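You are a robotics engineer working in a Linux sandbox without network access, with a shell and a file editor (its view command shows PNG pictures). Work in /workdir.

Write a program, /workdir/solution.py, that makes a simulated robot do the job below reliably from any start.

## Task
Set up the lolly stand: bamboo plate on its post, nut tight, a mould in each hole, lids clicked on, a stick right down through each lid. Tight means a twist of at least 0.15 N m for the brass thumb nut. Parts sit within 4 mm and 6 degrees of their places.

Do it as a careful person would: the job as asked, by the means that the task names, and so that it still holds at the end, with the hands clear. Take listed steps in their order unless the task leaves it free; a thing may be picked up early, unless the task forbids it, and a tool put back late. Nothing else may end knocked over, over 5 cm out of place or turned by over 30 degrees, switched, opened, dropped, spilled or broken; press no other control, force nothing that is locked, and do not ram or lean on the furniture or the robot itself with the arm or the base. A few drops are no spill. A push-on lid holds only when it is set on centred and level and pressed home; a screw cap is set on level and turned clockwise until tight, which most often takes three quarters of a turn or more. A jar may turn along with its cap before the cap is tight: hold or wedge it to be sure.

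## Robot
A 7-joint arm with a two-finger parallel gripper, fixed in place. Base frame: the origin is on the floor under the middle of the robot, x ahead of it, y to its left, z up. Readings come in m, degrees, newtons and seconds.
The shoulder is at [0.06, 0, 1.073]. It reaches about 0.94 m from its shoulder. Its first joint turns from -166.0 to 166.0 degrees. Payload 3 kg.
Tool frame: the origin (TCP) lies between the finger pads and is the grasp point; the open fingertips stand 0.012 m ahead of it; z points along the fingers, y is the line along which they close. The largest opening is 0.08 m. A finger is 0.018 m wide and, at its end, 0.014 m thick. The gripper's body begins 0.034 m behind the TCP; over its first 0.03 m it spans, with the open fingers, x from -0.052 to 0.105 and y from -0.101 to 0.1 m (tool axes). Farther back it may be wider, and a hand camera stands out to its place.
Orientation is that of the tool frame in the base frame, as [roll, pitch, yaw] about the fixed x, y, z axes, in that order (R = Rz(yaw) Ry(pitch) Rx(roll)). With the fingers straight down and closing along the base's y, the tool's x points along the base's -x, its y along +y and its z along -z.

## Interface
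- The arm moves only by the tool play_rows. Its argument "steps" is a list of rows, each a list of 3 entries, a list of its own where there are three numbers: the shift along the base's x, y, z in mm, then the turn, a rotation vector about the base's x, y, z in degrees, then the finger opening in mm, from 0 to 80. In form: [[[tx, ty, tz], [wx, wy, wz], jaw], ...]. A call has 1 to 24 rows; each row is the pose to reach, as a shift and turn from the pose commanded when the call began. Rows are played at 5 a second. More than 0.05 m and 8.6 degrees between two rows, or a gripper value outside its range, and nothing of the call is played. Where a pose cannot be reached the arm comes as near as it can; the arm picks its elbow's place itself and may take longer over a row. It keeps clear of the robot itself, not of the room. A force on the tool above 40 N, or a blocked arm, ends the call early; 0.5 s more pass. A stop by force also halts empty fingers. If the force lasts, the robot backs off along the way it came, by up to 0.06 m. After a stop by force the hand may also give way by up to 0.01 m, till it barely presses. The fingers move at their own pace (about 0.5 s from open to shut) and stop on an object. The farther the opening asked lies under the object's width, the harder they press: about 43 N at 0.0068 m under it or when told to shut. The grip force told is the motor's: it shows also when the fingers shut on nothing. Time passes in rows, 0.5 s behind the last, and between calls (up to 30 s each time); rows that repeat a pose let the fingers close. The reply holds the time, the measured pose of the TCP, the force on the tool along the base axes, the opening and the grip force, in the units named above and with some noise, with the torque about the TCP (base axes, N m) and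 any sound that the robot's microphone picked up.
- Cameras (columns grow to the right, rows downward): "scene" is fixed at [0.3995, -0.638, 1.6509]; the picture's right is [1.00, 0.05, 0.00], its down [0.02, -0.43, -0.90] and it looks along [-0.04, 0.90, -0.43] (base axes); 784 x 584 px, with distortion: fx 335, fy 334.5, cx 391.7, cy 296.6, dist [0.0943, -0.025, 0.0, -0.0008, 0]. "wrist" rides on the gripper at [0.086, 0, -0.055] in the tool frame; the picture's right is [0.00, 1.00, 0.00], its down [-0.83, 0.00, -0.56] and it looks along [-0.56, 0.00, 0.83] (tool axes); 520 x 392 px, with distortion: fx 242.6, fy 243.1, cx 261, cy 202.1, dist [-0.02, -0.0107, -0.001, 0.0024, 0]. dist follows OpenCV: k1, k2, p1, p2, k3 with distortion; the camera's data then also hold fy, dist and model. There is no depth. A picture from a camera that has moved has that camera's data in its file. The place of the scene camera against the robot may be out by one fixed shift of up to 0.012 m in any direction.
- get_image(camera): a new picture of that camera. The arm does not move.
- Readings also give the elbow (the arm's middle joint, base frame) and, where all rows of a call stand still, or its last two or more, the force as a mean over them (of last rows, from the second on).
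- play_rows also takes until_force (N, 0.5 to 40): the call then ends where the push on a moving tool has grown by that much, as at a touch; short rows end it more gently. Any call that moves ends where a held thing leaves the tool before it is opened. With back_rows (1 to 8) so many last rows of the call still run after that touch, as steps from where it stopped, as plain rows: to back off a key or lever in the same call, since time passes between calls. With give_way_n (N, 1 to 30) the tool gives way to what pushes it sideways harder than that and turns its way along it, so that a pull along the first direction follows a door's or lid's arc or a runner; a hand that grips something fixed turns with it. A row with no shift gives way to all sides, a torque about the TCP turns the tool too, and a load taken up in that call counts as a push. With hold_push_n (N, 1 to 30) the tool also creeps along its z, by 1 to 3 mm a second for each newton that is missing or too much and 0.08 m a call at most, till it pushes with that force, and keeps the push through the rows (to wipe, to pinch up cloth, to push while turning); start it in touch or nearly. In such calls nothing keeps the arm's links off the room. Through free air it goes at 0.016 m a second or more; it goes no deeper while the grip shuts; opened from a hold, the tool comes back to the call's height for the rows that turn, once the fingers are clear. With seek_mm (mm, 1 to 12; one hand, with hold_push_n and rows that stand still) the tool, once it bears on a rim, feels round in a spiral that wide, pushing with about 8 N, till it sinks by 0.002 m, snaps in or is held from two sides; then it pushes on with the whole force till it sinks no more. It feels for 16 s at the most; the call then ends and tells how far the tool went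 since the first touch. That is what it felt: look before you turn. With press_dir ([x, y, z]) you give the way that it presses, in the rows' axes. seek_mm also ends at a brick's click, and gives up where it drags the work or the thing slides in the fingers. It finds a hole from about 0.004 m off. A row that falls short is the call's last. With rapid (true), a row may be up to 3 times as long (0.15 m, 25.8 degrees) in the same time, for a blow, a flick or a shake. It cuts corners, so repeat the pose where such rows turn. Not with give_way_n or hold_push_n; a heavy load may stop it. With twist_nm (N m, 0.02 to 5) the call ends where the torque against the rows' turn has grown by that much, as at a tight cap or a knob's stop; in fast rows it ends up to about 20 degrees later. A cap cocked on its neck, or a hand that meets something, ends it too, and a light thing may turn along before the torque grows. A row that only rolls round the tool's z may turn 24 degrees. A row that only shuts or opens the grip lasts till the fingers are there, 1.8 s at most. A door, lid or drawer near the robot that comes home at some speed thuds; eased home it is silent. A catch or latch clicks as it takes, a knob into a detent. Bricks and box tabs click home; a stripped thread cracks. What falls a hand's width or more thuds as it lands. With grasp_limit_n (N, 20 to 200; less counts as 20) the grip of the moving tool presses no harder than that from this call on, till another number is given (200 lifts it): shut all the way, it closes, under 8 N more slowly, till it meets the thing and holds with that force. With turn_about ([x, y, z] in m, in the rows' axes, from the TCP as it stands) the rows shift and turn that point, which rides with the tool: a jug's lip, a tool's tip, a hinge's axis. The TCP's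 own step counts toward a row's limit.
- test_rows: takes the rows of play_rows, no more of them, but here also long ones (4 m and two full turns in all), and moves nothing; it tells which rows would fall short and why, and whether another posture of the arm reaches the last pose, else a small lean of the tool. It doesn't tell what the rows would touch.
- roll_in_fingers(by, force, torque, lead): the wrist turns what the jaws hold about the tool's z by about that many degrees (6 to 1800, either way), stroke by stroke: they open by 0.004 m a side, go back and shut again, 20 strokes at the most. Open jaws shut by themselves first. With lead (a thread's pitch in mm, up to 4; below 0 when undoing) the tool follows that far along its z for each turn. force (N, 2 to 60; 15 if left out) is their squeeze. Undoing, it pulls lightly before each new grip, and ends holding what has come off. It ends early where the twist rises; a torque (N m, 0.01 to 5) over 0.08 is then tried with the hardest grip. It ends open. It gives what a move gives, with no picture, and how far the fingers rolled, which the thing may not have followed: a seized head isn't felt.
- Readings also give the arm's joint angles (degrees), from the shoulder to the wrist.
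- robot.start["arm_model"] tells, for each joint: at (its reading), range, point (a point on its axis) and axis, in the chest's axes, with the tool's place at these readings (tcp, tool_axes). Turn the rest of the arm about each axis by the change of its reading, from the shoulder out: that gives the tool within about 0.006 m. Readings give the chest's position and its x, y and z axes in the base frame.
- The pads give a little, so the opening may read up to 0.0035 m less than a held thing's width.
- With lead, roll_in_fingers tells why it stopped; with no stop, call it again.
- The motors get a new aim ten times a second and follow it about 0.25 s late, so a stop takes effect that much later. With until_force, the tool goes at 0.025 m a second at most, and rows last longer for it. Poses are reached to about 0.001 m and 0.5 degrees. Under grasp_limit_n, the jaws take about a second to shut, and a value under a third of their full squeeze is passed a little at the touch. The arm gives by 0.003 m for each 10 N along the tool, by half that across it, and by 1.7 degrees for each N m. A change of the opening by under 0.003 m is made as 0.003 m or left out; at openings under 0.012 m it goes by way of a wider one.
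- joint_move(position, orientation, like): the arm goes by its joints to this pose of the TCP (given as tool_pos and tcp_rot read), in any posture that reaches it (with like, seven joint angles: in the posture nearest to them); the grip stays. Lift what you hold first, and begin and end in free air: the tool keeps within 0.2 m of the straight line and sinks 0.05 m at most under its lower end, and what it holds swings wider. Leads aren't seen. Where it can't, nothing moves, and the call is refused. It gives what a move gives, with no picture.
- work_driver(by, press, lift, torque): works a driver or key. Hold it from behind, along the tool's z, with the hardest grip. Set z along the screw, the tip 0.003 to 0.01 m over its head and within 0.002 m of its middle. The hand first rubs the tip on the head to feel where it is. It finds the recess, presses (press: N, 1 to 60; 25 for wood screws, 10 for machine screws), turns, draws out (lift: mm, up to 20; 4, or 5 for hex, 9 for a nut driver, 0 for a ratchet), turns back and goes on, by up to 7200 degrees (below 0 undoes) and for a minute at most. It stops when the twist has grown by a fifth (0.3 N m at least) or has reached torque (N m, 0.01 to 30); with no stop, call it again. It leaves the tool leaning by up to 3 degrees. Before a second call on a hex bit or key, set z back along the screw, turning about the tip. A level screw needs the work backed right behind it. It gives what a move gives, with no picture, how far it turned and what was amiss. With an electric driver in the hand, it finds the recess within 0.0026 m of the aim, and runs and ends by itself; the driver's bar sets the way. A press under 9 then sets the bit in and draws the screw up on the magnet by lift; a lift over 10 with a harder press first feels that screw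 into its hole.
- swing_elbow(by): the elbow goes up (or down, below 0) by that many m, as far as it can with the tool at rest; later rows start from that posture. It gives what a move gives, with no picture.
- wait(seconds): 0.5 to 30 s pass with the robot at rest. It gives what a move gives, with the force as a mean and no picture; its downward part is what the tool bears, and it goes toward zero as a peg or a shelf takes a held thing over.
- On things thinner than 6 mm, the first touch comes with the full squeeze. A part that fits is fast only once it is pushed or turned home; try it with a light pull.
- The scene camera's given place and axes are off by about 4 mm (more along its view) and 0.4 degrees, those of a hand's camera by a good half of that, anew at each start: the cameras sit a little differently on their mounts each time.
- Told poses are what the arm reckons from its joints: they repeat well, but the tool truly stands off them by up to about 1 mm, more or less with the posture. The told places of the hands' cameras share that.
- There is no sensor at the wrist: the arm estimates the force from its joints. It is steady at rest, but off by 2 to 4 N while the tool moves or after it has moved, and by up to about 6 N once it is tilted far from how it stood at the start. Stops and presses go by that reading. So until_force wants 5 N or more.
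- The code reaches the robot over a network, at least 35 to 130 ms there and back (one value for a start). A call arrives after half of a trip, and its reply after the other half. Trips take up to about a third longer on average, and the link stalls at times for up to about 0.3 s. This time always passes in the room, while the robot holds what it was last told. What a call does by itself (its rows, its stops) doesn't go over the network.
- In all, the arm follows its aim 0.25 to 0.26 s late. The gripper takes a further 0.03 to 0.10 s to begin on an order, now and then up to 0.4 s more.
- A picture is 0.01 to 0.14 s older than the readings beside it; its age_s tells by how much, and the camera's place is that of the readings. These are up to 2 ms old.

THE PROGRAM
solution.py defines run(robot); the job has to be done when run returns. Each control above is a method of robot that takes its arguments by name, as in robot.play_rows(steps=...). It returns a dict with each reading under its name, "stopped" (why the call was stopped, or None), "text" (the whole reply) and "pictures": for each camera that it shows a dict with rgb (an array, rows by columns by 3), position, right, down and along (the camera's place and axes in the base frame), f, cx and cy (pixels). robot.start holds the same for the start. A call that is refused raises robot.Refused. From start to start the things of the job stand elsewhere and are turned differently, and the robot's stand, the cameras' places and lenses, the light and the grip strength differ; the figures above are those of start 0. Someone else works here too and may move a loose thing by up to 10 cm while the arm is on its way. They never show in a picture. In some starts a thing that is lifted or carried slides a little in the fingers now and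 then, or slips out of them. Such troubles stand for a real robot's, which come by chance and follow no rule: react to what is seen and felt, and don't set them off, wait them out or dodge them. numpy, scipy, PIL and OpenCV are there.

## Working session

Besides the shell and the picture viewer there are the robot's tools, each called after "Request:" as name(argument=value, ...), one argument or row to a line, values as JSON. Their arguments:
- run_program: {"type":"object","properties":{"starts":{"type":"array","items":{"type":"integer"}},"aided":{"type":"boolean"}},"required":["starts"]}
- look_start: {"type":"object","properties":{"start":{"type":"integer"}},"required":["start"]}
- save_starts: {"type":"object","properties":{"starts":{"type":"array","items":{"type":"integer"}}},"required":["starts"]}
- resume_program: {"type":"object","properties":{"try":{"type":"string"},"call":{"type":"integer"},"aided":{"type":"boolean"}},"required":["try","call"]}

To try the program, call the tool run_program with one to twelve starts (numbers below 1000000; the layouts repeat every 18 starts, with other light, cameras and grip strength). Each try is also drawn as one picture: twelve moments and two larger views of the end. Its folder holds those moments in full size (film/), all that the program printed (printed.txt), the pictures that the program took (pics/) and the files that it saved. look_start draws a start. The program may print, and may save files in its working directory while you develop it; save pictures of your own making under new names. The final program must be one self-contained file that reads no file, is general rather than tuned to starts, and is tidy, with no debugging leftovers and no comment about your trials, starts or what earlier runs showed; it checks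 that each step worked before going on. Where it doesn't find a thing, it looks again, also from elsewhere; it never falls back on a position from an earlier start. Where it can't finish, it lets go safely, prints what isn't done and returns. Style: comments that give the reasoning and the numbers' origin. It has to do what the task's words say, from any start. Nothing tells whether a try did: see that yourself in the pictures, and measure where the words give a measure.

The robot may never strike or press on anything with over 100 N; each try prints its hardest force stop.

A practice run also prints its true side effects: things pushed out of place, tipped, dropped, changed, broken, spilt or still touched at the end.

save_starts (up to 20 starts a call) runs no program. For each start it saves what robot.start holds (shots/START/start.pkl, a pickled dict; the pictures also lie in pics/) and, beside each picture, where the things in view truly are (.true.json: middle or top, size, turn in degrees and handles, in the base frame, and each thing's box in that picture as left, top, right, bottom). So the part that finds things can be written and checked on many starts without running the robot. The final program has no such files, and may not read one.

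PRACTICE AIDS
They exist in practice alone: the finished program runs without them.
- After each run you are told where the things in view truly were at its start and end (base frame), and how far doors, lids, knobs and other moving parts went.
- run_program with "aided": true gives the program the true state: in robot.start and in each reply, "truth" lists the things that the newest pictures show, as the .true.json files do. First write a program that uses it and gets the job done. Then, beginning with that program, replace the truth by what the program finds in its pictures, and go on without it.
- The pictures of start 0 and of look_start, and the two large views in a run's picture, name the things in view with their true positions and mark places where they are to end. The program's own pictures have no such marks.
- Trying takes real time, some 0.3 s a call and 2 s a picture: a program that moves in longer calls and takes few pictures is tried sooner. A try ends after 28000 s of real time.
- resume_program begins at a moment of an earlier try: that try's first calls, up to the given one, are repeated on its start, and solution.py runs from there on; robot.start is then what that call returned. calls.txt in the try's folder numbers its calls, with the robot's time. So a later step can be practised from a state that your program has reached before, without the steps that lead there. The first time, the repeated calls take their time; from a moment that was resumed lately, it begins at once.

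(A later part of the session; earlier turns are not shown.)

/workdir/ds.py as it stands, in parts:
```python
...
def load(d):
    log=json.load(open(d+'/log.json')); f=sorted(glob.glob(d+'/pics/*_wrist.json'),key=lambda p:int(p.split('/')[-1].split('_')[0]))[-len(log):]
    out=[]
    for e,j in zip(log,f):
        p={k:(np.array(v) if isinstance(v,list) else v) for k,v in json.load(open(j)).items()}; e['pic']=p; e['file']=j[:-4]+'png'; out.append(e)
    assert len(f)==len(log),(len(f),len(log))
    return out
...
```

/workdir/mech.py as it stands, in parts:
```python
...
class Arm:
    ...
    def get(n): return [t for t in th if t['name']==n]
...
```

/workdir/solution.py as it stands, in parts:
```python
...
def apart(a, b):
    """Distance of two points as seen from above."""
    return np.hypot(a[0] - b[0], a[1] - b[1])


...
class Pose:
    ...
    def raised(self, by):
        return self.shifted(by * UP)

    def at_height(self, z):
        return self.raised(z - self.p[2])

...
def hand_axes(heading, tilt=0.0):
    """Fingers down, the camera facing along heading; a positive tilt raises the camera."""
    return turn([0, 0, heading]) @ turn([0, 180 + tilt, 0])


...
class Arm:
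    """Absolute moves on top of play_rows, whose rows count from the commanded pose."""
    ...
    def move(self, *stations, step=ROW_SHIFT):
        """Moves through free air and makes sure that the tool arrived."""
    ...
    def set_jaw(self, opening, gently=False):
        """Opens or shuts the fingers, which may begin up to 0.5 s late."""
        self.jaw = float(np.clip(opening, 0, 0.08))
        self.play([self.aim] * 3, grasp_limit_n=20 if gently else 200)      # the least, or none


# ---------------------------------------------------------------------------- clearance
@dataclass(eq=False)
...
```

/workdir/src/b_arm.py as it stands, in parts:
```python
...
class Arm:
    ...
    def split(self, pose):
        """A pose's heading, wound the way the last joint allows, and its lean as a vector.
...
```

```bash
cd /workdir && sed -n 1690,2055p solution.py
```

```text
        stations = [(near, 26), *product([far], (30, 15, 0, -15, -30)), (near, -26), (near, 0)]
        views = [self.look_from(upright(*shoulder[:2], WORKTOP + self.OVERVIEW, out + angle)
                                @ Pose(np.array([radius, 0, 0]), hand_axes(skew, 12)))
                 for radius, angle in stations]
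        self.bench.update(views, self.held)

    # ------------------------------------------------------------------------ one part
    def targets(self, kind, x):
        """The (cost, pose) pairs in which a part may be let go at its seat."""
        if kind == "stick":     # it slides down by itself from where a slanting hand must stop
            slot = self.bench.fitted["lid", x]
            return [(short / 0.015, self.bench.seated(kind, x, yaw).pose.raised(short))
                    for short in np.linspace(0, 0.06, 5) for yaw in (slot, slot + 180)]
        # With the slots across the plate, the hand will have room between the sticks.
        return [(abs(wrap(yaw - 90, 180)) / 3 if kind == "lid" else 0.0,
                 self.bench.seated(kind, x, yaw).pose)
                for yaw in range(0, 360, 180 if kind == "plate" else 10)]

    def plan(self, thing, x):
        """The cost, the grasp, and whether the part can go to the seat without a stop.

        Otherwise it is first put down in a better way or, failing that, drawn into the open.
        """
        def seats_for(grasp):       # at a tilt of 57 degrees the camera would see a stick end on
            return seats if kind != "stick" or -56 < grasp.tilt < 41 else []

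        arm, kind, blocks = self.arm, thing.kind, self.bench.blocks(but=thing)
        seats = self.targets(kind, x)
        propped = kind == "stick" and thing.middle[2] > WORKTOP + 0.6 * STICK[0]
        if not (thing.fallen and (propped or kind in ROUND)):
            cost, grasp = best_grasp(arm, thing, seats_for, DEPTH[kind] + 0.008, blocks,
                                     self.failed)
            if grasp:
                return cost, grasp, True
        rests = partial(resting_poses, self.free_places(thing), thing)
        cost, grasp = best_grasp(arm, thing, rests, 0.03, blocks, self.failed)
        if grasp is None and (thing.fallen or kind in ("nut", "lid")):
            cost, grasp = best_drag(arm, thing, blocks, self.bench.vacated, self.failed)
            cost += 15
        return cost + 30, grasp, False

    def choose(self, kind, x):
        """The loose part of this kind to go for next, with its plan."""
        things = self.bench.all_loose(kind)
        things += [thing.reversed for thing in things if kind == "stick" and thing.fallen]
        plans = []
        for thing in things:
            cost, grasp, direct = self.plan(thing, x)
            # Fallen parts come first, since they may be in the way, then the nearest, so that
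            # none is carried over another. Doubtful finds and earlier failures come last.
            radius = 0.02 + thing.fallen * thing.shape.height / 2
            failures = sum(apart(hand.p, thing.middle) < radius for hand in self.failed)
            cost += (-80 * thing.astray + 30 * apart(thing.middle, self.bench.stand.p)
                     + 400 * max(0, 0.5 + 0.2 * thing.astray - thing.support) + 40 * failures)
            plans += [(cost, thing, grasp, direct)] if grasp else []
        if not plans:
            raise Setback(f"no loose {kind} can be seen and gripped")
        return min(plans, key=lambda plan: plan[0])[1:]

    def fetch(self, kind, x, anyhow=False):
        """Ends with a part in the hand, held anyhow or else so that it can go to this seat."""
        for _ in range(8):
            thing, grasp, direct = self.choose(kind, x)
            if grasp.drag is not None:
                self.drag(thing, grasp)
            elif self.pick(thing, grasp):
                if direct or anyhow:
                    return
                self.put_down()
        raise Setback(f"the {kind} does not come to lie handily")

    def align(self, receiver, x, views):
        """Measures what takes a part, and lets the stand's known pose follow it."""
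        bench = self.bench
        expected = bench.seated(receiver, x if SHAPES[receiver].count > 1 else 0.0)
        seen = self.measured(expected, views, ON_WORKTOP).pose
        bench.stand = bench.stand.shifted(seen.p - expected.pose.p)
        if receiver in ("stand", "plate"):
            bench.stand = Pose(bench.stand.p, seen.R)
        elif receiver == "lid":
            bench.fitted["lid", x] = seen.yaw - bench.stand.yaw

    def easiest_target(self, x):
        """The pose in which the held part is best brought to its seat."""
        kind = self.held.kind
        target = best_target(self.arm, self.grasp, self.targets(kind, x), DEPTH[kind] + self.GAP,
                             self.bench.blocks(), self.arm.aim)[1]
        if target is None:
            self.put_down()
            raise Setback("the seat cannot be reached with this grip")
        return target

    def entry(self, target):
        """The hand's pose with the held part over its target, just outside of what takes it."""
        level = WORKTOP + SEAT[self.held.kind] + DEPTH[self.held.kind] + self.GAP
        return target.at_height(level) @ self.grasp.hand

    def enter(self, target):
        """Lines the held part up and lowers it. Returns how far over the target it bears."""
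        arm = self.arm
        for _ in range(3):
            over = self.entry(target)
            arm.move(over.raised(max(0.001, arm.aim.p[2] - over.p[2])))
            if arm.feel(over, force=8, step=0.005) and arm.pose.p[2] > over.p[2] + 0.005:
                arm.move(arm.aim.raised(0.02))
                self.put_down()
                raise Setback("something is in the way over the seat")
            if not self.follow_load(self.look()):
                break
        return self.lower(target)

    def tap_in(self, target):
        """Finds the slot with a stick by tapping, since rubbing would swivel it in the fingers."""
        for offset in ([0, 0], [0, 0], [0, 0.003], [0, -0.003], [0.003, 0], [-0.003, 0],
                       [0, 0.006], [0, -0.006]):
            self.enter(target @ upright(*offset))
            depth = self.entry(target).p[2] - self.GAP - self.arm.pose.p[2]
            if depth > 0.02:        # well past the lid's boss
                return
            self.arm.move(self.arm.aim.raised(self.GAP + max(0, depth)))
            if abs(depth) < 0.005:      # a touch on the boss tells how far the stick stands out
                self.held = replace(self.held, pose=self.held.pose @ upright(z=depth))
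        raise Setback("the stick does not find the slot")

    def bring(self, kind, x):
        """Carries the held part to its seat, and measures both from close by."""
        views = self.two_looks(self.entry(self.easiest_target(x)), 0.035)
        self.follow_load(views[-1])
        self.align(self.RECEIVER[kind], x, views)

    def insert(self, kind, x):
        """Sets the held part on its seat and lets go of it."""
        arm, target = self.arm, self.easiest_target(x)
        if kind == "stick":
            self.tap_in(target)
        elif self.enter(target) > 0.004 + THREAD * (kind == "nut"):     # it has met a rim
            arm.play([arm.aim] * 3, hold_push_n=8, seek_mm=4, press_dir=[0, 0, -1])
            arm.aim = arm.pose
        with suppress(Setback):     # from here on the part may be fast, so it has to be let go
            if kind == "nut":
                self.start_thread(target)
            elif kind == "lid":
                arm.set_jaw(0)
                self.push_lid(x, self.LID_PUSH)
        self.release()
        if target.p[2] > WORKTOP + SEAT[kind] + 0.001:
            self.press(Thing(kind, target), x)

    def push_lid(self, x, force):
        """Pushes straight down, eases off and listens. The arm gives 3 mm for each 10 N."""
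        arm, rest = self.arm, self.arm.aim
        arm.feel(rest.raised(-0.0006 * force), force, step=0.002)
        arm.play(arm.between(arm.aim, rest, 0.01))
        if "snap" in arm.sounds:
            self.clicked.add(x)

    def start_thread(self, target):
        """Gives the nut a first eighth of a turn about the stud, however it is held."""
        pivot, hand = target.p, self.arm.aim
        poses = [moved(hand, np.r_[0, 0, 0, -angle * UP], pivot) for angle in range(7, 50, 7)]
        blocks = self.bench.blocks()
        self.arm.play(list(takewhile(
            lambda pose: strain(self.arm, pose, self.width + JAW_PLAY, 0.03, blocks) < np.inf,
            poses)))

    def free_arc(self, nut, jaw):
        """The heading at which the hand's longest free turn about the nut begins, and its span."""
        middle = bearing(nut.middle - self.arm.shoulder) - np.mean(self.arm.roll_range)
        headings = middle + np.arange(150, -151, -10)
        blocks = [b for b in self.bench.blocks(but=nut) if b.top > WORKTOP + STUD_TOP + 0.002]
        hands = [Pose(nut.pose(self.NUT_GRIP * UP), hand_axes(heading)) for heading in headings]
        runs = ndimage.label([clearance(h(hand_points(jaw)), blocks) > 0.004 for h in hands])[0]
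        if not runs.any():
            raise Setback("there is no room to turn the nut")
        free = headings[runs == np.bincount(runs[runs > 0]).argmax()]
        return free[0], max(free[0] - free[-1], 10)

    def proves_tight(self):
        """Turns the gripped nut on in small steps. True once it can take no more.

        The arm's torque reading scatters by as much as the 0.15 N m that is asked for. A nut
        whose knurl pries the hardest grip open, or that drags the stand round, has taken more.
        """
        arm, least = self.arm, self.arm.opening
        plate = self.bench.seated("plate")
        for _ in range(self.PROOF_TURN // 6):
            seen = fit(plate, [self.look()], freedom([0.002, 0.002, 0], [0, 0, 10]), search=14)
            if seen.support < FOUND or abs(wrap(seen.pose.yaw - plate.pose.yaw)) > 2:
                return True
            arm.roll(6)
            least = min(least, arm.opening)
            if arm.opening > least + 0.00035:       # half the height of the knurl
                return True
        return False

    def tighten(self, seen):
        """Runs the nut down stroke by stroke, slowly towards the end, till it is tight."""
        arm, nut = self.arm, self.bench.seated("nut")
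        arm.jaw = jaw = GRIP_WIDTH["nut"] + JAW_PLAY
        heading, span = self.free_arc(nut, jaw)
        home = Pose(np.r_[seen.middle[:2], nut.pose.p[2] + self.NUT_GRIP], hand_axes(heading))
        left, stopped = np.clip(seen.pose.p[2] - nut.pose.p[2], 0, THREAD), False
        self.travel(home.raised(0.03))
        for _ in range(14 + int(THREAD / PITCH * 360 / span)):      # some stops are false alarms
            arm.move(home.raised(left), step=0.01)
            arm.set_jaw(0)
            if not self.holds(GRIP_WIDTH["nut"]):
                arm.set_jaw(jaw)
                raise Setback("the fingers missed the nut")
            nearly = left < 1.5 * PITCH
            if not (stopped and nearly):
                stopped = arm.roll(span, 11 if nearly else arm.ROW_ROLL, twist_nm=self.TWIST)
            elif self.proves_tight():
                arm.set_jaw(jaw)
                return
            else:
                stopped = False
            arm.set_jaw(jaw)
            angle = heading - arm.split(arm.aim)[0]
            arm.roll(-angle)
            left = max(0, left - PITCH * angle / 360)
        raise Setback("the nut does not get tight")

    def above(self, part, gap):
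        """The handiest pose with the fingertips this far over a seated part.

        Looking across the plate, the camera sees the part against the plain worktop.
        """
        top, blocks = part.pose(UP * (part.shape.height + 0.012 + gap)), self.bench.blocks(but=part)
        now, across = self.arm.split(self.arm.aim)[0], self.bench.stand.yaw + 90
        poses = [(tilt / 10 + abs(wrap(across + skew - now)) / 180 + abs(wrap(skew, 180)) / 20,
                  Pose(top, hand_axes(across + skew, tilt)))
                 for tilt, skew in product((0, 15, 30), range(0, 360, 30))]
        return min(poses, key=lambda pair: pair[0] + strain(
            self.arm, pair[1], self.arm.jaw, 0.02, blocks))[1]

    def inspect(self, kind, x):
        """The part on its seat as seen from two sides, and whether it is home."""
        def home():     # the task allows 4 mm and 6 degrees; a quarter is left for the measuring
            miss = np.linalg.norm(seen.middle - self.bench.seated(kind, x).middle)
            return miss < 0.003 and seen.pose.lean < 4.5

        part = Thing(kind, self.targets(kind, x)[0][1])
        self.arm.jaw = 0.08
        views = self.two_looks(self.above(part, 0.025), 0.01)
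        # Less of its outline stands out here; an empty seat shows no more than a quarter.
        seen = self.measured(part, views, freedom([0.002, 0.002, 0.004], [2, 2, 4]), enough=0.4)
        self.bench.forget(seen)
        if kind in ("plate", "nut") or not home():
            with suppress(Setback):     # pushing or twisting may have shifted the whole stand
                self.align("lid" if kind == "stick" else "plate", x, views)
        return seen, home()

    def press(self, part, x):
        """Presses a part home with the fingertips: shut on a lid or stick, else astride."""
        self.arm.jaw = 0.0 if part.kind in ("lid", "stick") else 0.02
        hand, proud = self.above(part, 0), part.pose.p[2] - WORKTOP - SEAT[part.kind]
        self.travel(hand.raised(0.015))
        if self.arm.feel(hand.raised(-proud - 0.007)) and part.kind == "lid":
            self.push_lid(x, self.LID_PUSH + 5)
        self.arm.move(hand.raised(0.015))

    def reseat(self, part, x):
        """Lifts a part that sits askew a little, and sets it on again."""
        seats = self.targets(part.kind, x)
        grasp = best_grasp(self.arm, part, lambda _: seats, DEPTH[part.kind] + self.GAP,
                           self.bench.blocks(but=part), self.failed)[1]
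        if grasp and self.pick(part, grasp):
            self.insert(part.kind, x)

    def secure(self, kind, x):
        """Makes sure that the part on this seat is home and fast."""
        seen, home = self.inspect(kind, x)
        if kind == "nut":
            if seen.fallen:
                self.reseat(seen, x)
                seen, home = self.inspect(kind, x)
            self.tighten(seen)
            seen, home = self.inspect(kind, x)
        else:
            covered = kind == "lid" and ("stick", x) in self.bench.fitted
            if not covered and not (home and (kind != "lid" or x in self.clicked)):
                self.press(seen, x)
                seen, home = self.inspect(kind, x)
            if not home:
                self.reseat(seen, x)
                seen, home = self.inspect(kind, x)
        if not home:
            raise Setback(f"the {kind} does not go home")
        self.bench.fitted[kind, x] = (seen.pose.yaw - self.bench.stand.yaw) * (kind != "plate")

    def sits(self, kind, x):
        """Whether a part is on this seat already: one that slipped may have fallen into place."""
        with suppress(Setback):
            return (kind, x) in self.begun and bool(self.inspect(kind, x))
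        return False

    def make_way(self, kind):
        """A nut that has slipped may be under the plate. Then that comes off, and the nut out."""
        bench, plate, nuts = self.bench, self.bench.seated("plate"), self.bench.all_loose("nut")
        if kind == "plate" and any(clearance(nut.body, plate.blocks) < 0.01 for nut in nuts):
            self.fetch("nut", 0.0, anyhow=True)
            self.put_down()
        elif (kind == "nut" and (kind, 0.0) in self.begun
              and not any(self.plan(nut, 0.0)[1] for nut in surest(nuts))):
            swing = self.plate_rest.yaw - plate.pose.yaw
            rest = self.plate_rest @ upright(yaw=wrap(swing, 180) - swing)
            grasp = best_grasp(self.arm, plate, lambda _: [(0.0, rest)], 0.03,
                               bench.blocks(but=plate), self.failed)[1]
            if grasp and self.pick(plate, grasp):
                bench.fitted, self.begun, self.origin = {}, set(), rest
                self.put_down()
                raise Setback("the plate had to come off for the nut")

    def mount(self, kind, x):
        self.arm.sounds = ""
        if self.held and self.held.kind != kind:
            self.put_down()
        if self.held or not self.sits(kind, x):
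            if not self.held:
                self.make_way(kind)
                self.fetch(kind, x)
            self.begun.add((kind, x))
            self.bring(kind, x)
            self.insert(kind, x)
        self.secure(kind, x)

    # ------------------------------------------------------------------------ the whole
    def assemble(self):
        """Each round begins with a survey; the last one is the check that all still holds."""
        self.find_work()
        rounds = Counter()
        while rounds[len(self.bench.missing)] < self.ATTEMPTS:
            rounds[len(self.bench.missing)] += 1
            try:
                self.survey()
                if not self.bench.missing:
                    return
                for kind, x in self.bench.missing:
                    self.mount(kind, x)
            except (Setback, self.robot.Refused) as setback:
                print(f"Setback: {setback}")
        raise Setback("the same step has failed too often")

    def withdraw(self):
        """Sets down what is still in the hand and takes the hand clear."""
        with suppress(Setback, self.robot.Refused):
            self.rise()
            if self.held:
                self.put_down()
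        if self.held and not self.notice_loss():        # else on whatever is right below
            with suppress(Setback):
                self.arm.feel(self.arm.aim.at_height(WORKTOP), step=0.005)
            self.release()
        self.rise()


def run(robot):
    job = Job(robot)
    for stage in (job.assemble, job.withdraw):
        try:
            stage()
        except (Setback, robot.Refused) as setback:
            print(f"Giving up: {setback}")
    missing = ", ".join(kind for kind, _ in job.bench.missing)
    print(f"Not done: {missing}" if missing else "The lolly stand is set up.")
```

```bash
cd /workdir && for t in 033_start39 033_start42 033_start47 034_start50 033_start45; do echo == $t; tail -4 runs/$t/calls.txt | cut -c1-200; done; sed -n 194,204p runs/033_start45/calls.txt | cut -c1-200
```

```text
== 033_start39
479 811.7 s play_rows
480 811.9 s get_image
481 821.4 s play_rows
482 822.4 s play_rows
== 033_start42
489 796.6 s play_rows
490 796.8 s get_image
491 805.8 s play_rows
492 806.9 s play_rows
== 033_start47
479 795.4 s play_rows
480 795.5 s get_image
481 802.8 s play_rows
482 803.7 s play_rows
== 034_start50
494 817.8 s play_rows
495 817.9 s get_image
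496 828.1 s play_rows
497 829.1 s play_rows
== 033_start45
531 985.3 s play_rows
532 985.5 s get_image
533 993.9 s play_rows
534 994.9 s play_rows
194 423.6 s get_image
195 424.7 s play_rows
196 427.8 s play_rows
197 429.7 s play_rows
198 429.8 s get_image
199 435.2 s play_rows
200 437.6 s play_rows
201 437.8 s get_image
202 440.1 s play_rows
203 440.2 s get_image
204 441.5 s play_rows
```

```bash
cd /workdir && f=$(ls shots/0/pics/*wrist.true.json shots/0/pics/*scene.true.json 2>/dev/null | head -1); echo $f; python -c "
import json,sys
d=json.load(open('$f'))
print(type(d))
for t in (d if isinstance(d,list) else d.get('things',d)): print(str(t)[:220])
" | head -24; grep -n "truth" mech.py | head
```

```text
shots/0/pics/000_scene.true.json
<class 'dict'>
{'name': 'lolly stand', 'centre': [0.493, 0.485, 0.933], 'size': [0.244, 0.072, 0.067], 'yaw': -44.0, 'tilt': 0, 'foot_top_z': [0.9, 0.967], 'box': [399, 328, 458, 362]}
{'name': 'bamboo plate', 'centre': [0.427, 0.414, 0.904], 'size': [0.24, 0.054, 0.008], 'yaw': -49.0, 'tilt': 0, 'foot_top_z': [0.9, 0.908], 'box': [385, 338, 438, 374]}
{'name': 'lolly mould', 'centre': [0.25, 0.513, 0.939], 'size': [0.035, 0.035, 0.078], 'yaw': -85.0, 'tilt': 0, 'foot_top_z': [0.9, 0.978], 'box': [361, 321, 370, 341]}
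{'name': 'lolly stick', 'centre': [0.748, 0.32, 0.967], 'size': [0.01, 0.003, 0.125], 'yaw': 45.0, 'tilt': 1, 'foot_top_z': [0.904, 1.029], 'box': [503, 342, 510, 369]}
{'name': 'lolly mould', 'centre': [0.274, 0.661, 0.939], 'size': [0.035, 0.035, 0.078], 'yaw': -71.0, 'tilt': 0, 'foot_top_z': [0.9, 0.978], 'box': [371, 304, 379, 323]}
{'name': 'lolly stick', 'centre': [0.724, 0.344, 0.967], 'size': [0.01, 0.003, 0.125], 'yaw': 45.0, 'tilt': 1, 'foot_top_z': [0.904, 1.029], 'box': [495, 338, 501, 364]}
{'name': 'lolly mould', 'centre': [0.38, 0.614, 0.939], 'size': [0.035, 0.035, 0.078], 'yaw': -54.0, 'tilt': 0, 'foot_top_z': [0.9, 0.978], 'box': [395, 310, 403, 329]}
{'name': 'lolly stick', 'centre': [0.697, 0.371, 0.967], 'size': [0.01, 0.003, 0.125], 'yaw': 45.0, 'tilt': 1, 'foot_top_z': [0.904, 1.029], 'box': [485, 333, 490, 360]}
{'name': 'lolly mould', 'centre': [0.408, 0.694, 0.939], 'size': [0.035, 0.035, 0.078], 'yaw': -12.0, 'tilt': 0, 'foot_top_z': [0.9, 0.978], 'box': [402, 301, 409, 320]}
{'name': 'lolly stick', 'centre': [0.671, 0.397, 0.967], 'size': [0.01, 0.003, 0.125], 'yaw': 45.0, 'tilt': 1, 'foot_top_z': [0.904, 1.029], 'box': [476, 329, 481, 355]}
{'name': 'brass thumb nut', 'centre': [0.303, 0.428, 0.907], 'size': [0.027, 0.027, 0.015], 'yaw': -86.0, 'tilt': 0, 'foot_top_z': [0.9, 0.915], 'box': [374, 347, 381, 353]}
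{'name': 'slotted lid', 'centre': [0.575, 0.28, 0.911], 'size': [0.042, 0.042, 0.022], 'yaw': -50.0, 'tilt': 0, 'foot_top_z': [0.9, 0.922], 'box': [448, 373, 460, 384]}
{'name': 'slotted lid', 'centre': [0.547, 0.209, 0.911], 'size': [0.042, 0.042, 0.022], 'yaw': -54.0, 'tilt': 0, 'foot_top_z': [0.9, 0.922], 'box': [442, 387, 455, 399]}
{'name': 'slotted lid', 'centre': [0.629, 0.349, 0.911], 'size': [0.042, 0.042, 0.022], 'yaw': -57.0, 'tilt': 0, 'foot_top_z': [0.9, 0.922], 'box': [461, 361, 474, 371]}
{'name': 'slotted lid', 'centre': [0.643, 0.231, 0.911], 'size': [0.042, 0.042, 0.022], 'yaw': -60.0, 'tilt': 0, 'foot_top_z': [0.9, 0.922], 'box': [471, 383, 485, 395]}
33:    th=robot.start['truth']
35:        r=robot.get_image(camera='wrist'); print('SHOT',n,[(t['centre'],t['yaw'],t['tilt'],t['foot_top_z']) for t in r['truth'] if t['name'] in (name,'lolly stand') and np.hypot(*(t['centre'][:2]-a.p[:2]))<.11]); return r['truth']
```

```bash
cd /workdir && sed -n 128,133p solution.py && sed -n 532,562p solution.py
```

```text
def hand_axes(heading, tilt=0.0):
    """Fingers down, the camera facing along heading; a positive tilt raises the camera."""
    return turn([0, 0, heading]) @ turn([0, 180 + tilt, 0])

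# The outlines are those that the camera sees, with the parts' rounded edges taken off.
SHAPES = {
    "stand": Shape([Contour(np.vstack([face(*BASE[:2], z) for z in (0.003, 0.0087)]), "dark")],
                   STUD_TOP, [block_of(BASE), block_of((POST_WIDTH, POST_WIDTH, SHOULDER)),
                              (STUD_TOP, 0.006)]),
    "plate": Shape([Contour(face(*PLATE), "straw", 1, "outer")]
                   + [Contour(circle(HOLE_RADIUS, PLATE[2]) + [x, 0, 0], "straw", -1, "inner")
                      for x in HOLES], PLATE[2], [block_of(PLATE)]),
    "nut": Shape([Contour(lathed((0.0131, 0.005), (0.0131, 0.0135), (0.0115, NUT_HEIGHT)), "brass"),
                  Contour(lathed((0.0105, 0), (0.0105, 0.005)), "brass"),
                  Contour(circle(0.0033, 0), "dark", 1, "bottom"),
                  Contour(circle(0.0033, NUT_HEIGHT), "dark", 1, "top")],
                 NUT_HEIGHT, [(NUT_HEIGHT, NUT_RADIUS)]),
    "mould": Shape([Contour(lathed((0.0138, 0), (0.0172, 0.027), (0.0174, 0.0774)), "dark", 0),
                    Contour(circle(0.0153, 0.0785), "dark", 1, "top")],
                   MOULD_HEIGHT, [(MOULD_HEIGHT, MOULD_RADIUS)], 4),
    "lid": Shape([Contour(lathed((0.0203, 0), (0.0203, 0.012)), "teal"),
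                  Contour(lathed((0.010, 0.012), (0.0096, LID_HEIGHT)), "teal"),
                  Contour(circle(0.0178, 0), "dark", 1, "bottom"),
                  Contour(face(0.0146, 0.0074, 0.0225), "dark", 0, "top")],
                 LID_HEIGHT, [(0.013, LID_RADIUS), (LID_HEIGHT, 0.010)], 4),
    "stick": Shape([Contour(np.vstack([face(width, STICK[1], z) for width, z in (
        (0.005, 0), (STICK[0], 0.004), (STICK[0], STICK[2] - 0.004), (0.005, STICK[2]))]),
        "straw")], STICK[2], [block_of(STICK)], 4),
    "rack": Shape([Contour(slab(RACK), "brown")], RACK[2], [block_of(RACK)]),
    "dish": Shape([Contour(circle(DISH_RADIUS, DISH_HEIGHT), "teal")],
                  DISH_HEIGHT, [(DISH_HEIGHT, DISH_RADIUS)]),
    "glass": Shape([Contour(circle(GLASS_RADIUS, GLASS_HEIGHT), "dark", 0, "top")],
                   GLASS_HEIGHT, [(GLASS_HEIGHT, GLASS_RADIUS)], 4),      # all likely ones count
}
```

```bash
cd /workdir && python - <<'E'
src=open('src_033/solution_033.py').read()
head=src[:src.index('# ---------------------------------------------------------------------------- clearance')]
tail='''
def run(robot):
    arm = Arm(robot)
    def truth():
        seen = {}
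        for cam in ("scene", "wrist"):
            for t in robot.get_image(camera=cam)["truth"]:
                seen[t["name"], tuple(np.round(t["centre"], 3))] = t
        return list(seen.values())
    def named(ts, name):
        return [t for t in ts if t["name"] == name]
    ts = truth()
    stand = named(ts, "lolly stand")[0]
    lids = [t for t in named(ts, "slotted lid") if t["centre"][2] > 0.98]
    def handy(p):
        return max((Pose(np.array(p, float), hand_axes(stand["yaw"] + s)) for s in (90, 270)), key=arm.spare_roll)
    if not lids:
        nut = named(ts, "brass thumb nut")[0]
        hand = handy([*nut["centre"][:2], 0.9695])
        arm.jaw = 0.04
        arm.move(arm.aim.at_height(max(1.03, arm.aim.p[2])), hand.at_height(1.03))
        arm.move(hand, step=0.01)
        print("before: nut", nut["yaw"], "stand", stand["yaw"])
        r = robot.roll_in_fingers(by=90, torque=0.15)
        print([l for l in r["text"].splitlines() if "roll" in l or "twist" in l])
        ts = truth()
        print("after: nut", named(ts, "brass thumb nut")[0]["yaw"], "stand", named(ts, "lolly stand")[0]["yaw"])
        return
    arm.jaw = 0.03
    arm.move(arm.aim.at_height(max(1.10, arm.aim.p[2])))
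    for lid in lids:
        hand = handy([*lid["centre"][:2], 1.0085])
        arm.move(hand.at_height(1.07)); arm.move(hand, step=0.01)
        arm.set_jaw(0)
        w = arm.opening
        arm.move(hand.raised(0.008), step=0.003)
        ts = truth()
        near = lambda n: [float(t["centre"][2]) for t in named(ts, n) if apart(np.array(t["centre"]), hand.p) < 0.015]
        print("grip", w, "lid z", near("slotted lid"), "mould z", near("lolly mould"))
        arm.move(hand, step=0.003); arm.set_jaw(0.03); arm.move(hand.at_height(1.07), step=0.015)
'''
open('check_prog.py','w').write(head+tail)
E
cp check_prog.py solution.py
```

```text
(no output)
```

Request:
resume_program(
  try="033_start45",
  call=200,
  aided=true,
)

```text
start 45: the program crashed; ended at 448 s after 6 calls; force stops 1, the hardest at 44 N; side effects: lolly mould0 is still touched; picture: runs/035_start45/film.png
truly, at the start (base frame, m): lolly stand middle [0.338, 0.485, 0.933], turned -45.0 degrees; bamboo plate middle [0.271, 0.398, 0.904], turned -52.0 degrees; lolly mould middle [0.216, 0.623, 0.939], turned -26.0 degrees; lolly stick middle [0.606, 0.32, 0.967], turned 45.0 degrees; lolly mould middle [0.138, 0.678, 0.939], turned 118.0 degrees; lolly stick middle [0.583, 0.343, 0.967], turned 45.0 degrees; lolly mould middle [0.388, 0.71, 0.939], turned -16.0 degrees; lolly stick middle [0.555, 0.371, 0.967], turned 45.0 degrees; lolly mould middle [0.187, 0.729, 0.939], turned -23.0 degrees; lolly stick middle [0.53, 0.397, 0.967], turned 45.0 degrees; brass thumb nut middle [0.121, 0.522, 0.907], turned 108.0 degrees; slotted lid middle [0.406, 0.283, 0.911], turned -54.0 degrees; slotted lid middle [0.42, 0.206, 0.911], turned -62.0 degrees; slotted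 lid middle [0.472, 0.325, 0.911], turned -34.0 degrees; slotted lid middle [0.533, 0.231, 0.911], turned -34.0 degrees
truly, at the end (base frame, m): lolly stand middle [0.338, 0.485, 0.933], turned -45.0 degrees; bamboo plate middle [0.338, 0.485, 0.95], turned -45.0 degrees; lolly mould middle [0.387, 0.434, 0.981], turned 22.0 degrees; lolly stick middle [0.606, 0.32, 0.967], turned 45.0 degrees; lolly mould middle [0.138, 0.678, 0.939], turned 118.0 degrees; lolly stick middle [0.583, 0.343, 0.967], turned 45.0 degrees; lolly mould middle [0.388, 0.71, 0.939], turned -16.0 degrees; lolly stick middle [0.555, 0.371, 0.967], turned 45.0 degrees; lolly mould middle [0.187, 0.729, 0.939], turned -23.0 degrees; lolly stick middle [0.53, 0.397, 0.967], turned 45.0 degrees; brass thumb nut middle [0.338, 0.485, 0.961], turned 31.0 degrees; slotted lid middle [0.406, 0.283, 0.911], turned -54.0 degrees; slotted lid middle [0.42, 0.206, 0.911], turned -62.0 degrees; slotted lid middle [0.472, 0.325, 0.911], turned -34.0 degrees; slotted lid middle [0.533, 0.231, 0.911], turned -34.0 degrees; dried date middle [0.536, 0.528, 0.915], turned -50.0 degrees
Traceback (most recent call last):
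  File "solution.py", line 349, in run
    arm.move(hand, step=0.01)
    ~~~~~~~~^^^^^^^^^^^^^^^^^
  File "solution.py", line 277, in move
    raise Setback(f"a move ended early ({stopped})")
<run_path>.Setback: a move ended early (stopped in row 3: the force on the tool passed its limit at 44 N (the readings are from after the stop); the commanded pose is now the measured one)
```

Request:
resume_program(
  try="033_start39",
  call=482,
  aided=true,
)

```text
start 39: the program ran to its end; ended at 870 s after 39 calls; force stops 0; side effects: none; picture: runs/036_start39/film.png
truly, at the start (base frame, m): lolly stand middle [0.679, 0.025, 0.933], turned -87.0 degrees; bamboo plate middle [0.591, -0.014, 0.904], turned -90.0 degrees; lolly mould middle [0.569, 0.149, 0.939], turned -27.0 degrees; lolly stick middle [0.755, -0.302, 0.967], turned 0.0 degrees; lolly mould middle [0.634, 0.22, 0.939], turned 111.0 degrees; lolly stick middle [0.755, -0.27, 0.967], turned 0.0 degrees; lolly mould middle [0.791, 0.058, 0.939], turned -21.0 degrees; lolly stick middle [0.755, -0.23, 0.967], turned 0.0 degrees; lolly mould middle [0.706, 0.238, 0.939], turned -93.0 degrees; lolly stick middle [0.755, -0.194, 0.967], turned 0.0 degrees; brass thumb nut middle [0.556, 0.243, 0.907], turned -146.0 degrees; slotted lid middle [0.548, -0.197, 0.911], turned -119.0 degrees; slotted lid middle [0.571, -0.296, 0.911], turned -101.0 degrees; slotted lid middle [0.637, -0.203, 0.911], turned -55.0 degrees; slotted lid middle [0.702, -0.291, 0.911], turned -90.0 degrees
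truly, at the end (base frame, m): lolly stand middle [0.679, 0.025, 0.933], turned -87.0 degrees; bamboo plate middle [0.679, 0.025, 0.95], turned -87.0 degrees; lolly mould middle [0.683, -0.017, 0.949], turned -84.0 degrees; lolly stick middle [0.674, 0.119, 0.977], turned 3.0 degrees; lolly mould middle [0.677, 0.068, 0.949], turned 47.0 degrees; lolly stick middle [0.678, 0.068, 0.977], turned -4.0 degrees; lolly mould middle [0.685, -0.067, 0.949], turned -17.0 degrees; lolly stick middle [0.684, -0.017, 0.977], turned 3.0 degrees; lolly mould middle [0.673, 0.119, 0.949], turned -151.0 degrees; lolly stick middle [0.686, -0.067, 0.977], turned 3.0 degrees; brass thumb nut middle [0.679, 0.025, 0.961], turned -165.0 degrees; slotted lid middle [0.683, -0.017, 0.991], turned -177.0 degrees; slotted lid middle [0.677, 0.068, 0.991], turned 176.0 degrees; slotted lid middle [0.685, -0.067, 0.992], turned 4.0 degrees; slotted lid middle [0.673, 0.119, 0.991], turned 3.0 degrees; drinking glass middle [0.895, 0.01, 0.955], turned -90.0 degrees
grip 0.0155 lid z [0.999] mould z [0.956]
grip 0.0155 lid z [0.999] mould z [0.956]
grip 0.0158 lid z [1.001] mould z [0.957]
grip 0.0155 lid z [1.0] mould z [0.957]
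```

```bash
cd /workdir && python - <<'E'
import glob,re,itertools
for t in ['033_start45','033_start44','033_start41','034_start50','034_start53','033_start36']:
    rows=[l.split() for l in open(f'runs/{t}/calls.txt') if re.match(r'\d+ ',l)]
    out=[];
    for k,g in itertools.groupby(rows,key=lambda r:r[3]):
        g=list(g); out.append((int(g[0][0]),k[0],len(g)))
    i=max(range(len(out)),key=lambda j:out[j][2])
    print(t,' '.join(f'{a}:{b}{c}' for a,b,c in out[i:i+34]))
E
ls runs/033_start45/pics | sed -n 1,6p
```

```text
033_start45 132:p50 182:g1 183:p1 184:g1 185:p3 188:g1 189:p1 190:g1 191:p1 192:g1 193:p1 194:g1 195:p3 198:g1 199:p2 201:g1 202:p1 203:g1 204:p2 206:g1 207:p4 211:g1 212:p1 213:g1 214:p1 215:g1 216:p1 217:g1 218:p3 221:g1 222:p3 225:g1 226:p1 227:g1
033_start44 102:p45 147:g1 148:p1 149:g1 150:p1 151:g1 152:p3 155:g1 156:p1 157:g1 158:p1 159:g1 160:p1 161:g1 162:p3 165:g1 166:p2 168:g1 169:p1 170:g1 171:p2 173:g1 174:p5 179:g1 180:p1 181:g1 182:p1 183:g1 184:p1 185:g1 186:p3 189:g1 190:p2 192:g1
033_start41 105:p44 149:g1 150:p1 151:g1 152:p1 153:g1 154:p1 155:g1 156:p3 159:g1 160:p1 161:g1 162:p1 163:g1 164:p1 165:g1 166:p3 169:g1 170:p2 172:g1 173:p1 174:g1 175:p2 177:g1 178:p4 182:g1 183:p1 184:g1 185:p1 186:g1 187:p1 188:g1 189:p3 192:g1
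034_start50 77:p44 121:g1 122:p1 123:g1 124:p1 125:g1 126:p1 127:g1 128:p3 131:g1 132:p1 133:g1 134:p1 135:g1 136:p1 137:g1 138:p3 141:g1 142:p2 144:g1 145:p1 146:g1 147:p2 149:g1 150:p4 154:g1 155:p1 156:g1 157:p1 158:g1 159:p1 160:g1 161:p3 164:g1
034_start53 118:p39 157:g1 158:p1 159:g1 160:p1 161:g1 162:p1 163:g1 164:p1 165:g1 166:p1 167:g1 168:p1 169:g1 170:p1 171:g1 172:p1 173:g1 174:p1 175:g1 176:p10 186:g1 187:p1 188:g1 189:p1 190:g1 191:p1 192:g1 193:p1 194:g1 195:p3 198:g1 199:p1 200:g1
033_start36 80:p45 125:g1 126:p1 127:g1 128:p1 129:g1 130:p1 131:g1 132:p3 135:g1 136:p1 137:g1 138:p1 139:g1 140:p1 141:g1 142:p3 145:g1 146:p2 148:g1 149:p1 150:g1 151:p2 153:g1 154:p5 159:g1 160:p1 161:g1 162:p1 163:g1 164:p1 165:g1 166:p3 169:g1
000_scene.json
000_scene.png
000_wrist.json
000_wrist.png
002_wrist.json
002_wrist.png
```

Request:
resume_program(
  try="033_start45",
  call=190,
  aided=true,
)

```text
start 45: the program ran to its end; ended at 448 s after 8 calls; force stops 0; side effects: none; picture: runs/037_start45/film.png
truly, at the start (base frame, m): lolly stand middle [0.338, 0.485, 0.933], turned -45.0 degrees; bamboo plate middle [0.271, 0.398, 0.904], turned -52.0 degrees; lolly mould middle [0.216, 0.623, 0.939], turned -26.0 degrees; lolly stick middle [0.606, 0.32, 0.967], turned 45.0 degrees; lolly mould middle [0.138, 0.678, 0.939], turned 118.0 degrees; lolly stick middle [0.583, 0.343, 0.967], turned 45.0 degrees; lolly mould middle [0.388, 0.71, 0.939], turned -16.0 degrees; lolly stick middle [0.555, 0.371, 0.967], turned 45.0 degrees; lolly mould middle [0.187, 0.729, 0.939], turned -23.0 degrees; lolly stick middle [0.53, 0.397, 0.967], turned 45.0 degrees; brass thumb nut middle [0.121, 0.522, 0.907], turned 108.0 degrees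; slotted lid middle [0.406, 0.283, 0.911], turned -54.0 degrees; slotted lid middle [0.42, 0.206, 0.911], turned -62.0 degrees; slotted lid middle [0.472, 0.325, 0.911], turned -34.0 degrees; slotted lid middle [0.533, 0.231, 0.911], turned -34.0 degrees
truly, at the end (base frame, m): lolly stand middle [0.338, 0.485, 0.933], turned -45.0 degrees; bamboo plate middle [0.339, 0.485, 0.95], turned -45.0 degrees; lolly mould middle [0.216, 0.623, 0.939], turned -26.0 degrees; lolly stick middle [0.606, 0.32, 0.967], turned 45.0 degrees; lolly mould middle [0.138, 0.678, 0.939], turned 118.0 degrees; lolly stick middle [0.583, 0.343, 0.967], turned 45.0 degrees; lolly stick middle [0.555, 0.371, 0.967], turned 45.0 degrees; lolly mould middle [0.187, 0.729, 0.939], turned -23.0 degrees; lolly stick middle [0.53, 0.397, 0.967], turned 45.0 degrees; brass thumb nut middle [0.338, 0.485, 0.961], turned 30.0 degrees; slotted lid middle [0.406, 0.283, 0.911], turned -54.0 degrees; slotted lid middle [0.42, 0.206, 0.911], turned -62.0 degrees; slotted lid middle [0.472, 0.325, 0.911], turned -34.0 degrees; slotted lid middle [0.533, 0.231, 0.911], turned -34.0 degrees; dried date middle [0.536, 0.528, 0.915], turned -50.0 degrees; drinking glass middle [0.484, 0.64, 0.955], turned -45.0 degrees
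before: nut 31.0 stand -45.0
['fingers rolled: 60.0', 'stopped: the twist at the wrist rose to the torque asked for']
after: nut 30.0 stand -45.0
```

Request:
resume_program(
  try="034_start53",
  call=200,
  aided=true,
)

```text
start 53: the program ran to its end; ended at 357 s after 8 calls; force stops 0; side effects: none; picture: runs/038_start53/film.png
truly, at the start (base frame, m): lolly stand middle [0.725, 0.082, 0.933], turned -88.0 degrees; bamboo plate middle [0.631, 0.067, 0.904], turned -87.0 degrees; lolly mould middle [0.634, 0.248, 0.939], turned -98.0 degrees; lolly stick middle [0.805, -0.202, 0.967], turned 0.0 degrees; lolly mould middle [0.739, 0.317, 0.939], turned 74.0 degrees; lolly stick middle [0.805, -0.17, 0.967], turned 0.0 degrees; lolly mould middle [0.863, 0.092, 0.939], turned -63.0 degrees; lolly stick middle [0.805, -0.13, 0.967], turned 0.0 degrees; lolly mould middle [0.836, 0.275, 0.939], turned -119.0 degrees; lolly stick middle [0.805, -0.094, 0.967], turned 0.0 degrees; brass thumb nut middle [0.625, 0.303, 0.907], turned -74.0 degrees; slotted lid middle [0.614, -0.108, 0.911], turned -94.0 degrees; slotted lid middle [0.642, -0.211, 0.911], turned -93.0 degrees; slotted lid middle [0.698, -0.103, 0.911], turned -119.0 degrees; slotted lid middle [0.74, -0.226, 0.911], turned -84.0 degrees
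truly, at the end (base frame, m): lolly stand middle [0.735, 0.168, 0.933], turned -88.0 degrees; bamboo plate middle [0.736, 0.168, 0.95], turned -87.0 degrees; lolly mould middle [0.634, 0.248, 0.939], turned -98.0 degrees; lolly mould middle [0.739, 0.317, 0.939], turned 74.0 degrees; lolly mould middle [0.863, 0.092, 0.939], turned -63.0 degrees; lolly mould middle [0.836, 0.275, 0.939], turned -119.0 degrees; brass thumb nut middle [0.735, 0.168, 0.961], turned -97.0 degrees; slotted lid middle [0.614, -0.108, 0.911], turned -94.0 degrees; slotted lid middle [0.642, -0.211, 0.911], turned -93.0 degrees; slotted lid middle [0.698, -0.103, 0.911], turned -119.0 degrees; slotted lid middle [0.74, -0.226, 0.911], turned -84.0 degrees; drinking glass middle [0.945, 0.11, 0.955], turned -90.0 degrees; dried date middle [0.902, -0.006, 0.915], turned -95.0 degrees; dried date middle [0.923, -0.007, 0.914], turned -88.0 degrees; date dish middle [0.925, -0.005, 0.914], turned -90.0 degrees; dried date middle [0.948, -0.004, 0.915], turned -82.0 degrees
before: nut -97.0 stand -87.0
['fingers rolled: 0.0', 'stopped: the twist at the wrist rose to the torque asked for']
after: nut -97.0 stand -88.0
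```

Request:
resume_program(
  try="033_start44",
  call=157,
  aided=true,
)

```text
start 44: the program ran to its end; ended at 319 s after 8 calls; force stops 0; side effects: none; picture: runs/039_start44/film.png
truly, at the start (base frame, m): lolly stand middle [0.488, 0.48, 0.933], turned -47.0 degrees; bamboo plate middle [0.356, 0.345, 0.904], turned -43.0 degrees; lolly mould middle [0.37, 0.599, 0.939], turned 6.0 degrees; lolly stick middle [0.712, 0.285, 0.967], turned 45.0 degrees; lolly mould middle [0.188, 0.531, 0.939], turned 25.0 degrees; lolly stick middle [0.689, 0.308, 0.967], turned 45.0 degrees; lolly mould middle [0.492, 0.672, 0.939], turned 148.0 degrees; lolly stick middle [0.661, 0.336, 0.967], turned 45.0 degrees; lolly mould middle [0.239, 0.572, 0.939], turned 120.0 degrees; lolly stick middle [0.636, 0.361, 0.967], turned 45.0 degrees; brass thumb nut middle [0.231, 0.451, 0.907], turned 9.0 degrees; slotted lid middle [0.53, 0.249, 0.911], turned -30.0 degrees; slotted lid middle [0.584, 0.18, 0.911], turned -24.0 degrees; slotted lid middle [0.577, 0.312, 0.911], turned -28.0 degrees; slotted lid middle [0.635, 0.232, 0.911], turned -47.0 degrees
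truly, at the end (base frame, m): lolly stand middle [0.487, 0.48, 0.933], turned -47.0 degrees; bamboo plate middle [0.487, 0.481, 0.95], turned -47.0 degrees; lolly mould middle [0.37, 0.599, 0.939], turned 6.0 degrees; lolly stick middle [0.712, 0.285, 0.967], turned 45.0 degrees; lolly mould middle [0.188, 0.531, 0.939], turned 25.0 degrees; lolly stick middle [0.689, 0.308, 0.967], turned 45.0 degrees; lolly mould middle [0.492, 0.672, 0.939], turned 148.0 degrees; lolly stick middle [0.661, 0.336, 0.967], turned 45.0 degrees; lolly mould middle [0.239, 0.572, 0.939], turned 120.0 degrees; lolly stick middle [0.636, 0.361, 0.967], turned 45.0 degrees; brass thumb nut middle [0.487, 0.48, 0.961], turned -20.0 degrees; slotted lid middle [0.53, 0.249, 0.911], turned -30.0 degrees; slotted lid middle [0.584, 0.18, 0.911], turned -24.0 degrees; slotted lid middle [0.577, 0.312, 0.911], turned -28.0 degrees; slotted lid middle [0.635, 0.232, 0.911], turned -47.0 degrees; dried date middle [0.642, 0.492, 0.915], turned -50.0 degrees
before: nut -20.0 stand -47.0
['fingers rolled: 0.0', 'stopped: the twist at the wrist rose to the torque asked for']
after: nut -20.0 stand -47.0
```

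Request:
resume_program(
  try="034_start50",
  call=497,
  aided=true,
)

```text
start 50: the program ran to its end; ended at 875 s after 39 calls; force stops 0; side effects: none; picture: runs/040_start50/film.png
truly, at the start (base frame, m): lolly stand middle [0.329, 0.42, 0.933], turned -46.0 degrees; bamboo plate middle [0.209, 0.361, 0.904], turned -42.0 degrees; lolly mould middle [0.339, 0.567, 0.939], turned 59.0 degrees; lolly stick middle [0.571, 0.285, 0.967], turned 45.0 degrees; lolly mould middle [0.126, 0.662, 0.939], turned -10.0 degrees; lolly stick middle [0.548, 0.308, 0.967], turned 45.0 degrees; lolly mould middle [0.261, 0.595, 0.939], turned 51.0 degrees; lolly stick middle [0.52, 0.336, 0.967], turned 45.0 degrees; lolly mould middle [0.083, 0.62, 0.939], turned 130.0 degrees; lolly stick middle [0.495, 0.361, 0.967], turned 45.0 degrees; brass thumb nut middle [0.038, 0.546, 0.907], turned 124.0 degrees; slotted lid middle [0.349, 0.207, 0.911], turned -28.0 degrees; slotted lid middle [0.448, 0.178, 0.911], turned -42.0 degrees; slotted lid middle [0.439, 0.292, 0.911], turned -66.0 degrees; slotted lid middle [0.522, 0.252, 0.911], turned -51.0 degrees; dried date middle [0.501, 0.492, 0.915], turned -50.0 degrees
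truly, at the end (base frame, m): lolly stand middle [0.329, 0.42, 0.933], turned -46.0 degrees; bamboo plate middle [0.329, 0.42, 0.95], turned -46.0 degrees; lolly mould middle [0.394, 0.353, 0.949], turned 40.0 degrees; lolly stick middle [0.301, 0.45, 0.977], turned 43.0 degrees; lolly mould middle [0.3, 0.45, 0.949], turned -67.0 degrees; lolly stick middle [0.359, 0.39, 0.976], turned 44.0 degrees; lolly mould middle [0.359, 0.39, 0.949], turned -9.0 degrees; lolly stick middle [0.266, 0.488, 0.977], turned 39.0 degrees; lolly mould middle [0.265, 0.488, 0.949], turned 92.0 degrees; lolly stick middle [0.394, 0.354, 0.976], turned 49.0 degrees; brass thumb nut middle [0.329, 0.42, 0.961], turned 104.0 degrees; slotted lid middle [0.394, 0.353, 0.991], turned 44.0 degrees; slotted lid middle [0.359, 0.39, 0.991], turned -135.0 degrees; slotted lid middle [0.265, 0.488, 0.991], turned -136.0 degrees; slotted lid middle [0.3, 0.45, 0.991], turned 44.0 degrees; drinking glass middle [0.449, 0.605, 0.955], turned -45.0 degrees
grip 0.0152 lid z [0.999] mould z [0.956]
grip 0.0152 lid z [1.0] mould z [0.957]
grip 0.0152 lid z [1.0] mould z [0.957]
grip 0.0152 lid z [0.999] mould z [0.957]
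```

```bash
cd /workdir && cat runs/034_start53/printed.txt; sed -n 1,60p runs/034_start53/calls.txt | awk '{printf "%s:%s:%s ", $1,$2,substr($4,1,1)}'; echo; python - <<'E'
import glob,json
from PIL import Image,ImageDraw
fs=sorted(glob.glob('runs/034_start53/pics/*_wrist.png'))[11:27]
M=Image.new('RGB',(4*390,4*294))
for i,f in enumerate(fs):
    im=Image.open(f).convert('RGB').resize((390,294)); j=json.load(open(f[:-3]+'json'))
    ImageDraw.Draw(im).text((4,4),f.split('/')[-1][:3]+' '+str([round(v,3) for v in j.get('position',[])]),fill=(255,0,0))
    M.paste(im,(i%4*390,i//4*294))
M.save('v/s53_early.png')
E
```

```text
Setback: the stand is not where it should be
Setback: no loose nut can be seen and gripped
The lolly stand is set up.
1:1.6:p 2:1.6:g 3:11.1:p 4:11.2:g 5:16.2:p 6:17.2:p 7:17.2:g 8:20.4:p 9:20.5:g 10:23.7:p 11:23.8:g 12:26.4:p 13:26.4:g 14:28.3:p 15:31.6:p 16:31.7:g 17:33.3:p 18:33.4:g 19:35.2:p 20:35.3:g 21:37.1:p 22:37.1:g 23:39.0:p 24:39.0:g 25:40.9:p 26:40.9:g 27:42.5:p 28:42.5:g 29:44.7:p 30:44.8:g 31:63.5:p 32:63.6:g 33:65.8:p 34:65.9:g 35:67.0:p 36:70.0:p 37:71.4:p 38:72.6:p 39:75.6:p 40:75.7:g 41:77.5:p 42:77.5:g 43:79.4:p 44:84.8:p 45:85.7:p 46:85.9:g 47:88.8:p 48:88.9:g 49:92.5:p 50:92.6:g 51:96.1:p 52:96.2:g 53:100.1:p 54:100.2:g 55:104.1:p 56:104.2:g 57:107.0:p 58:107.0:g 59:112.0:p 60:112.1:g 
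```

```bash
cd /workdir && cp src_033/solution_033.py solution.py && cmp solution.py src_033/solution_033.py && echo restored && python lint.py; python -c "import ast;ast.parse(open('solution.py').read());print('parses')"; grep -nE "open\(|truth|imwrite|\.save\(|np\.load|pickle" solution.py; grep -n "print(" solution.py
```

```text
restored
unused def run
[] 2055
parses
2031:                print(f"Setback: {setback}")
2053:            print(f"Giving up: {setback}")
2055:    print(f"Not done: {missing}" if missing else "The lolly stand is set up.")
```

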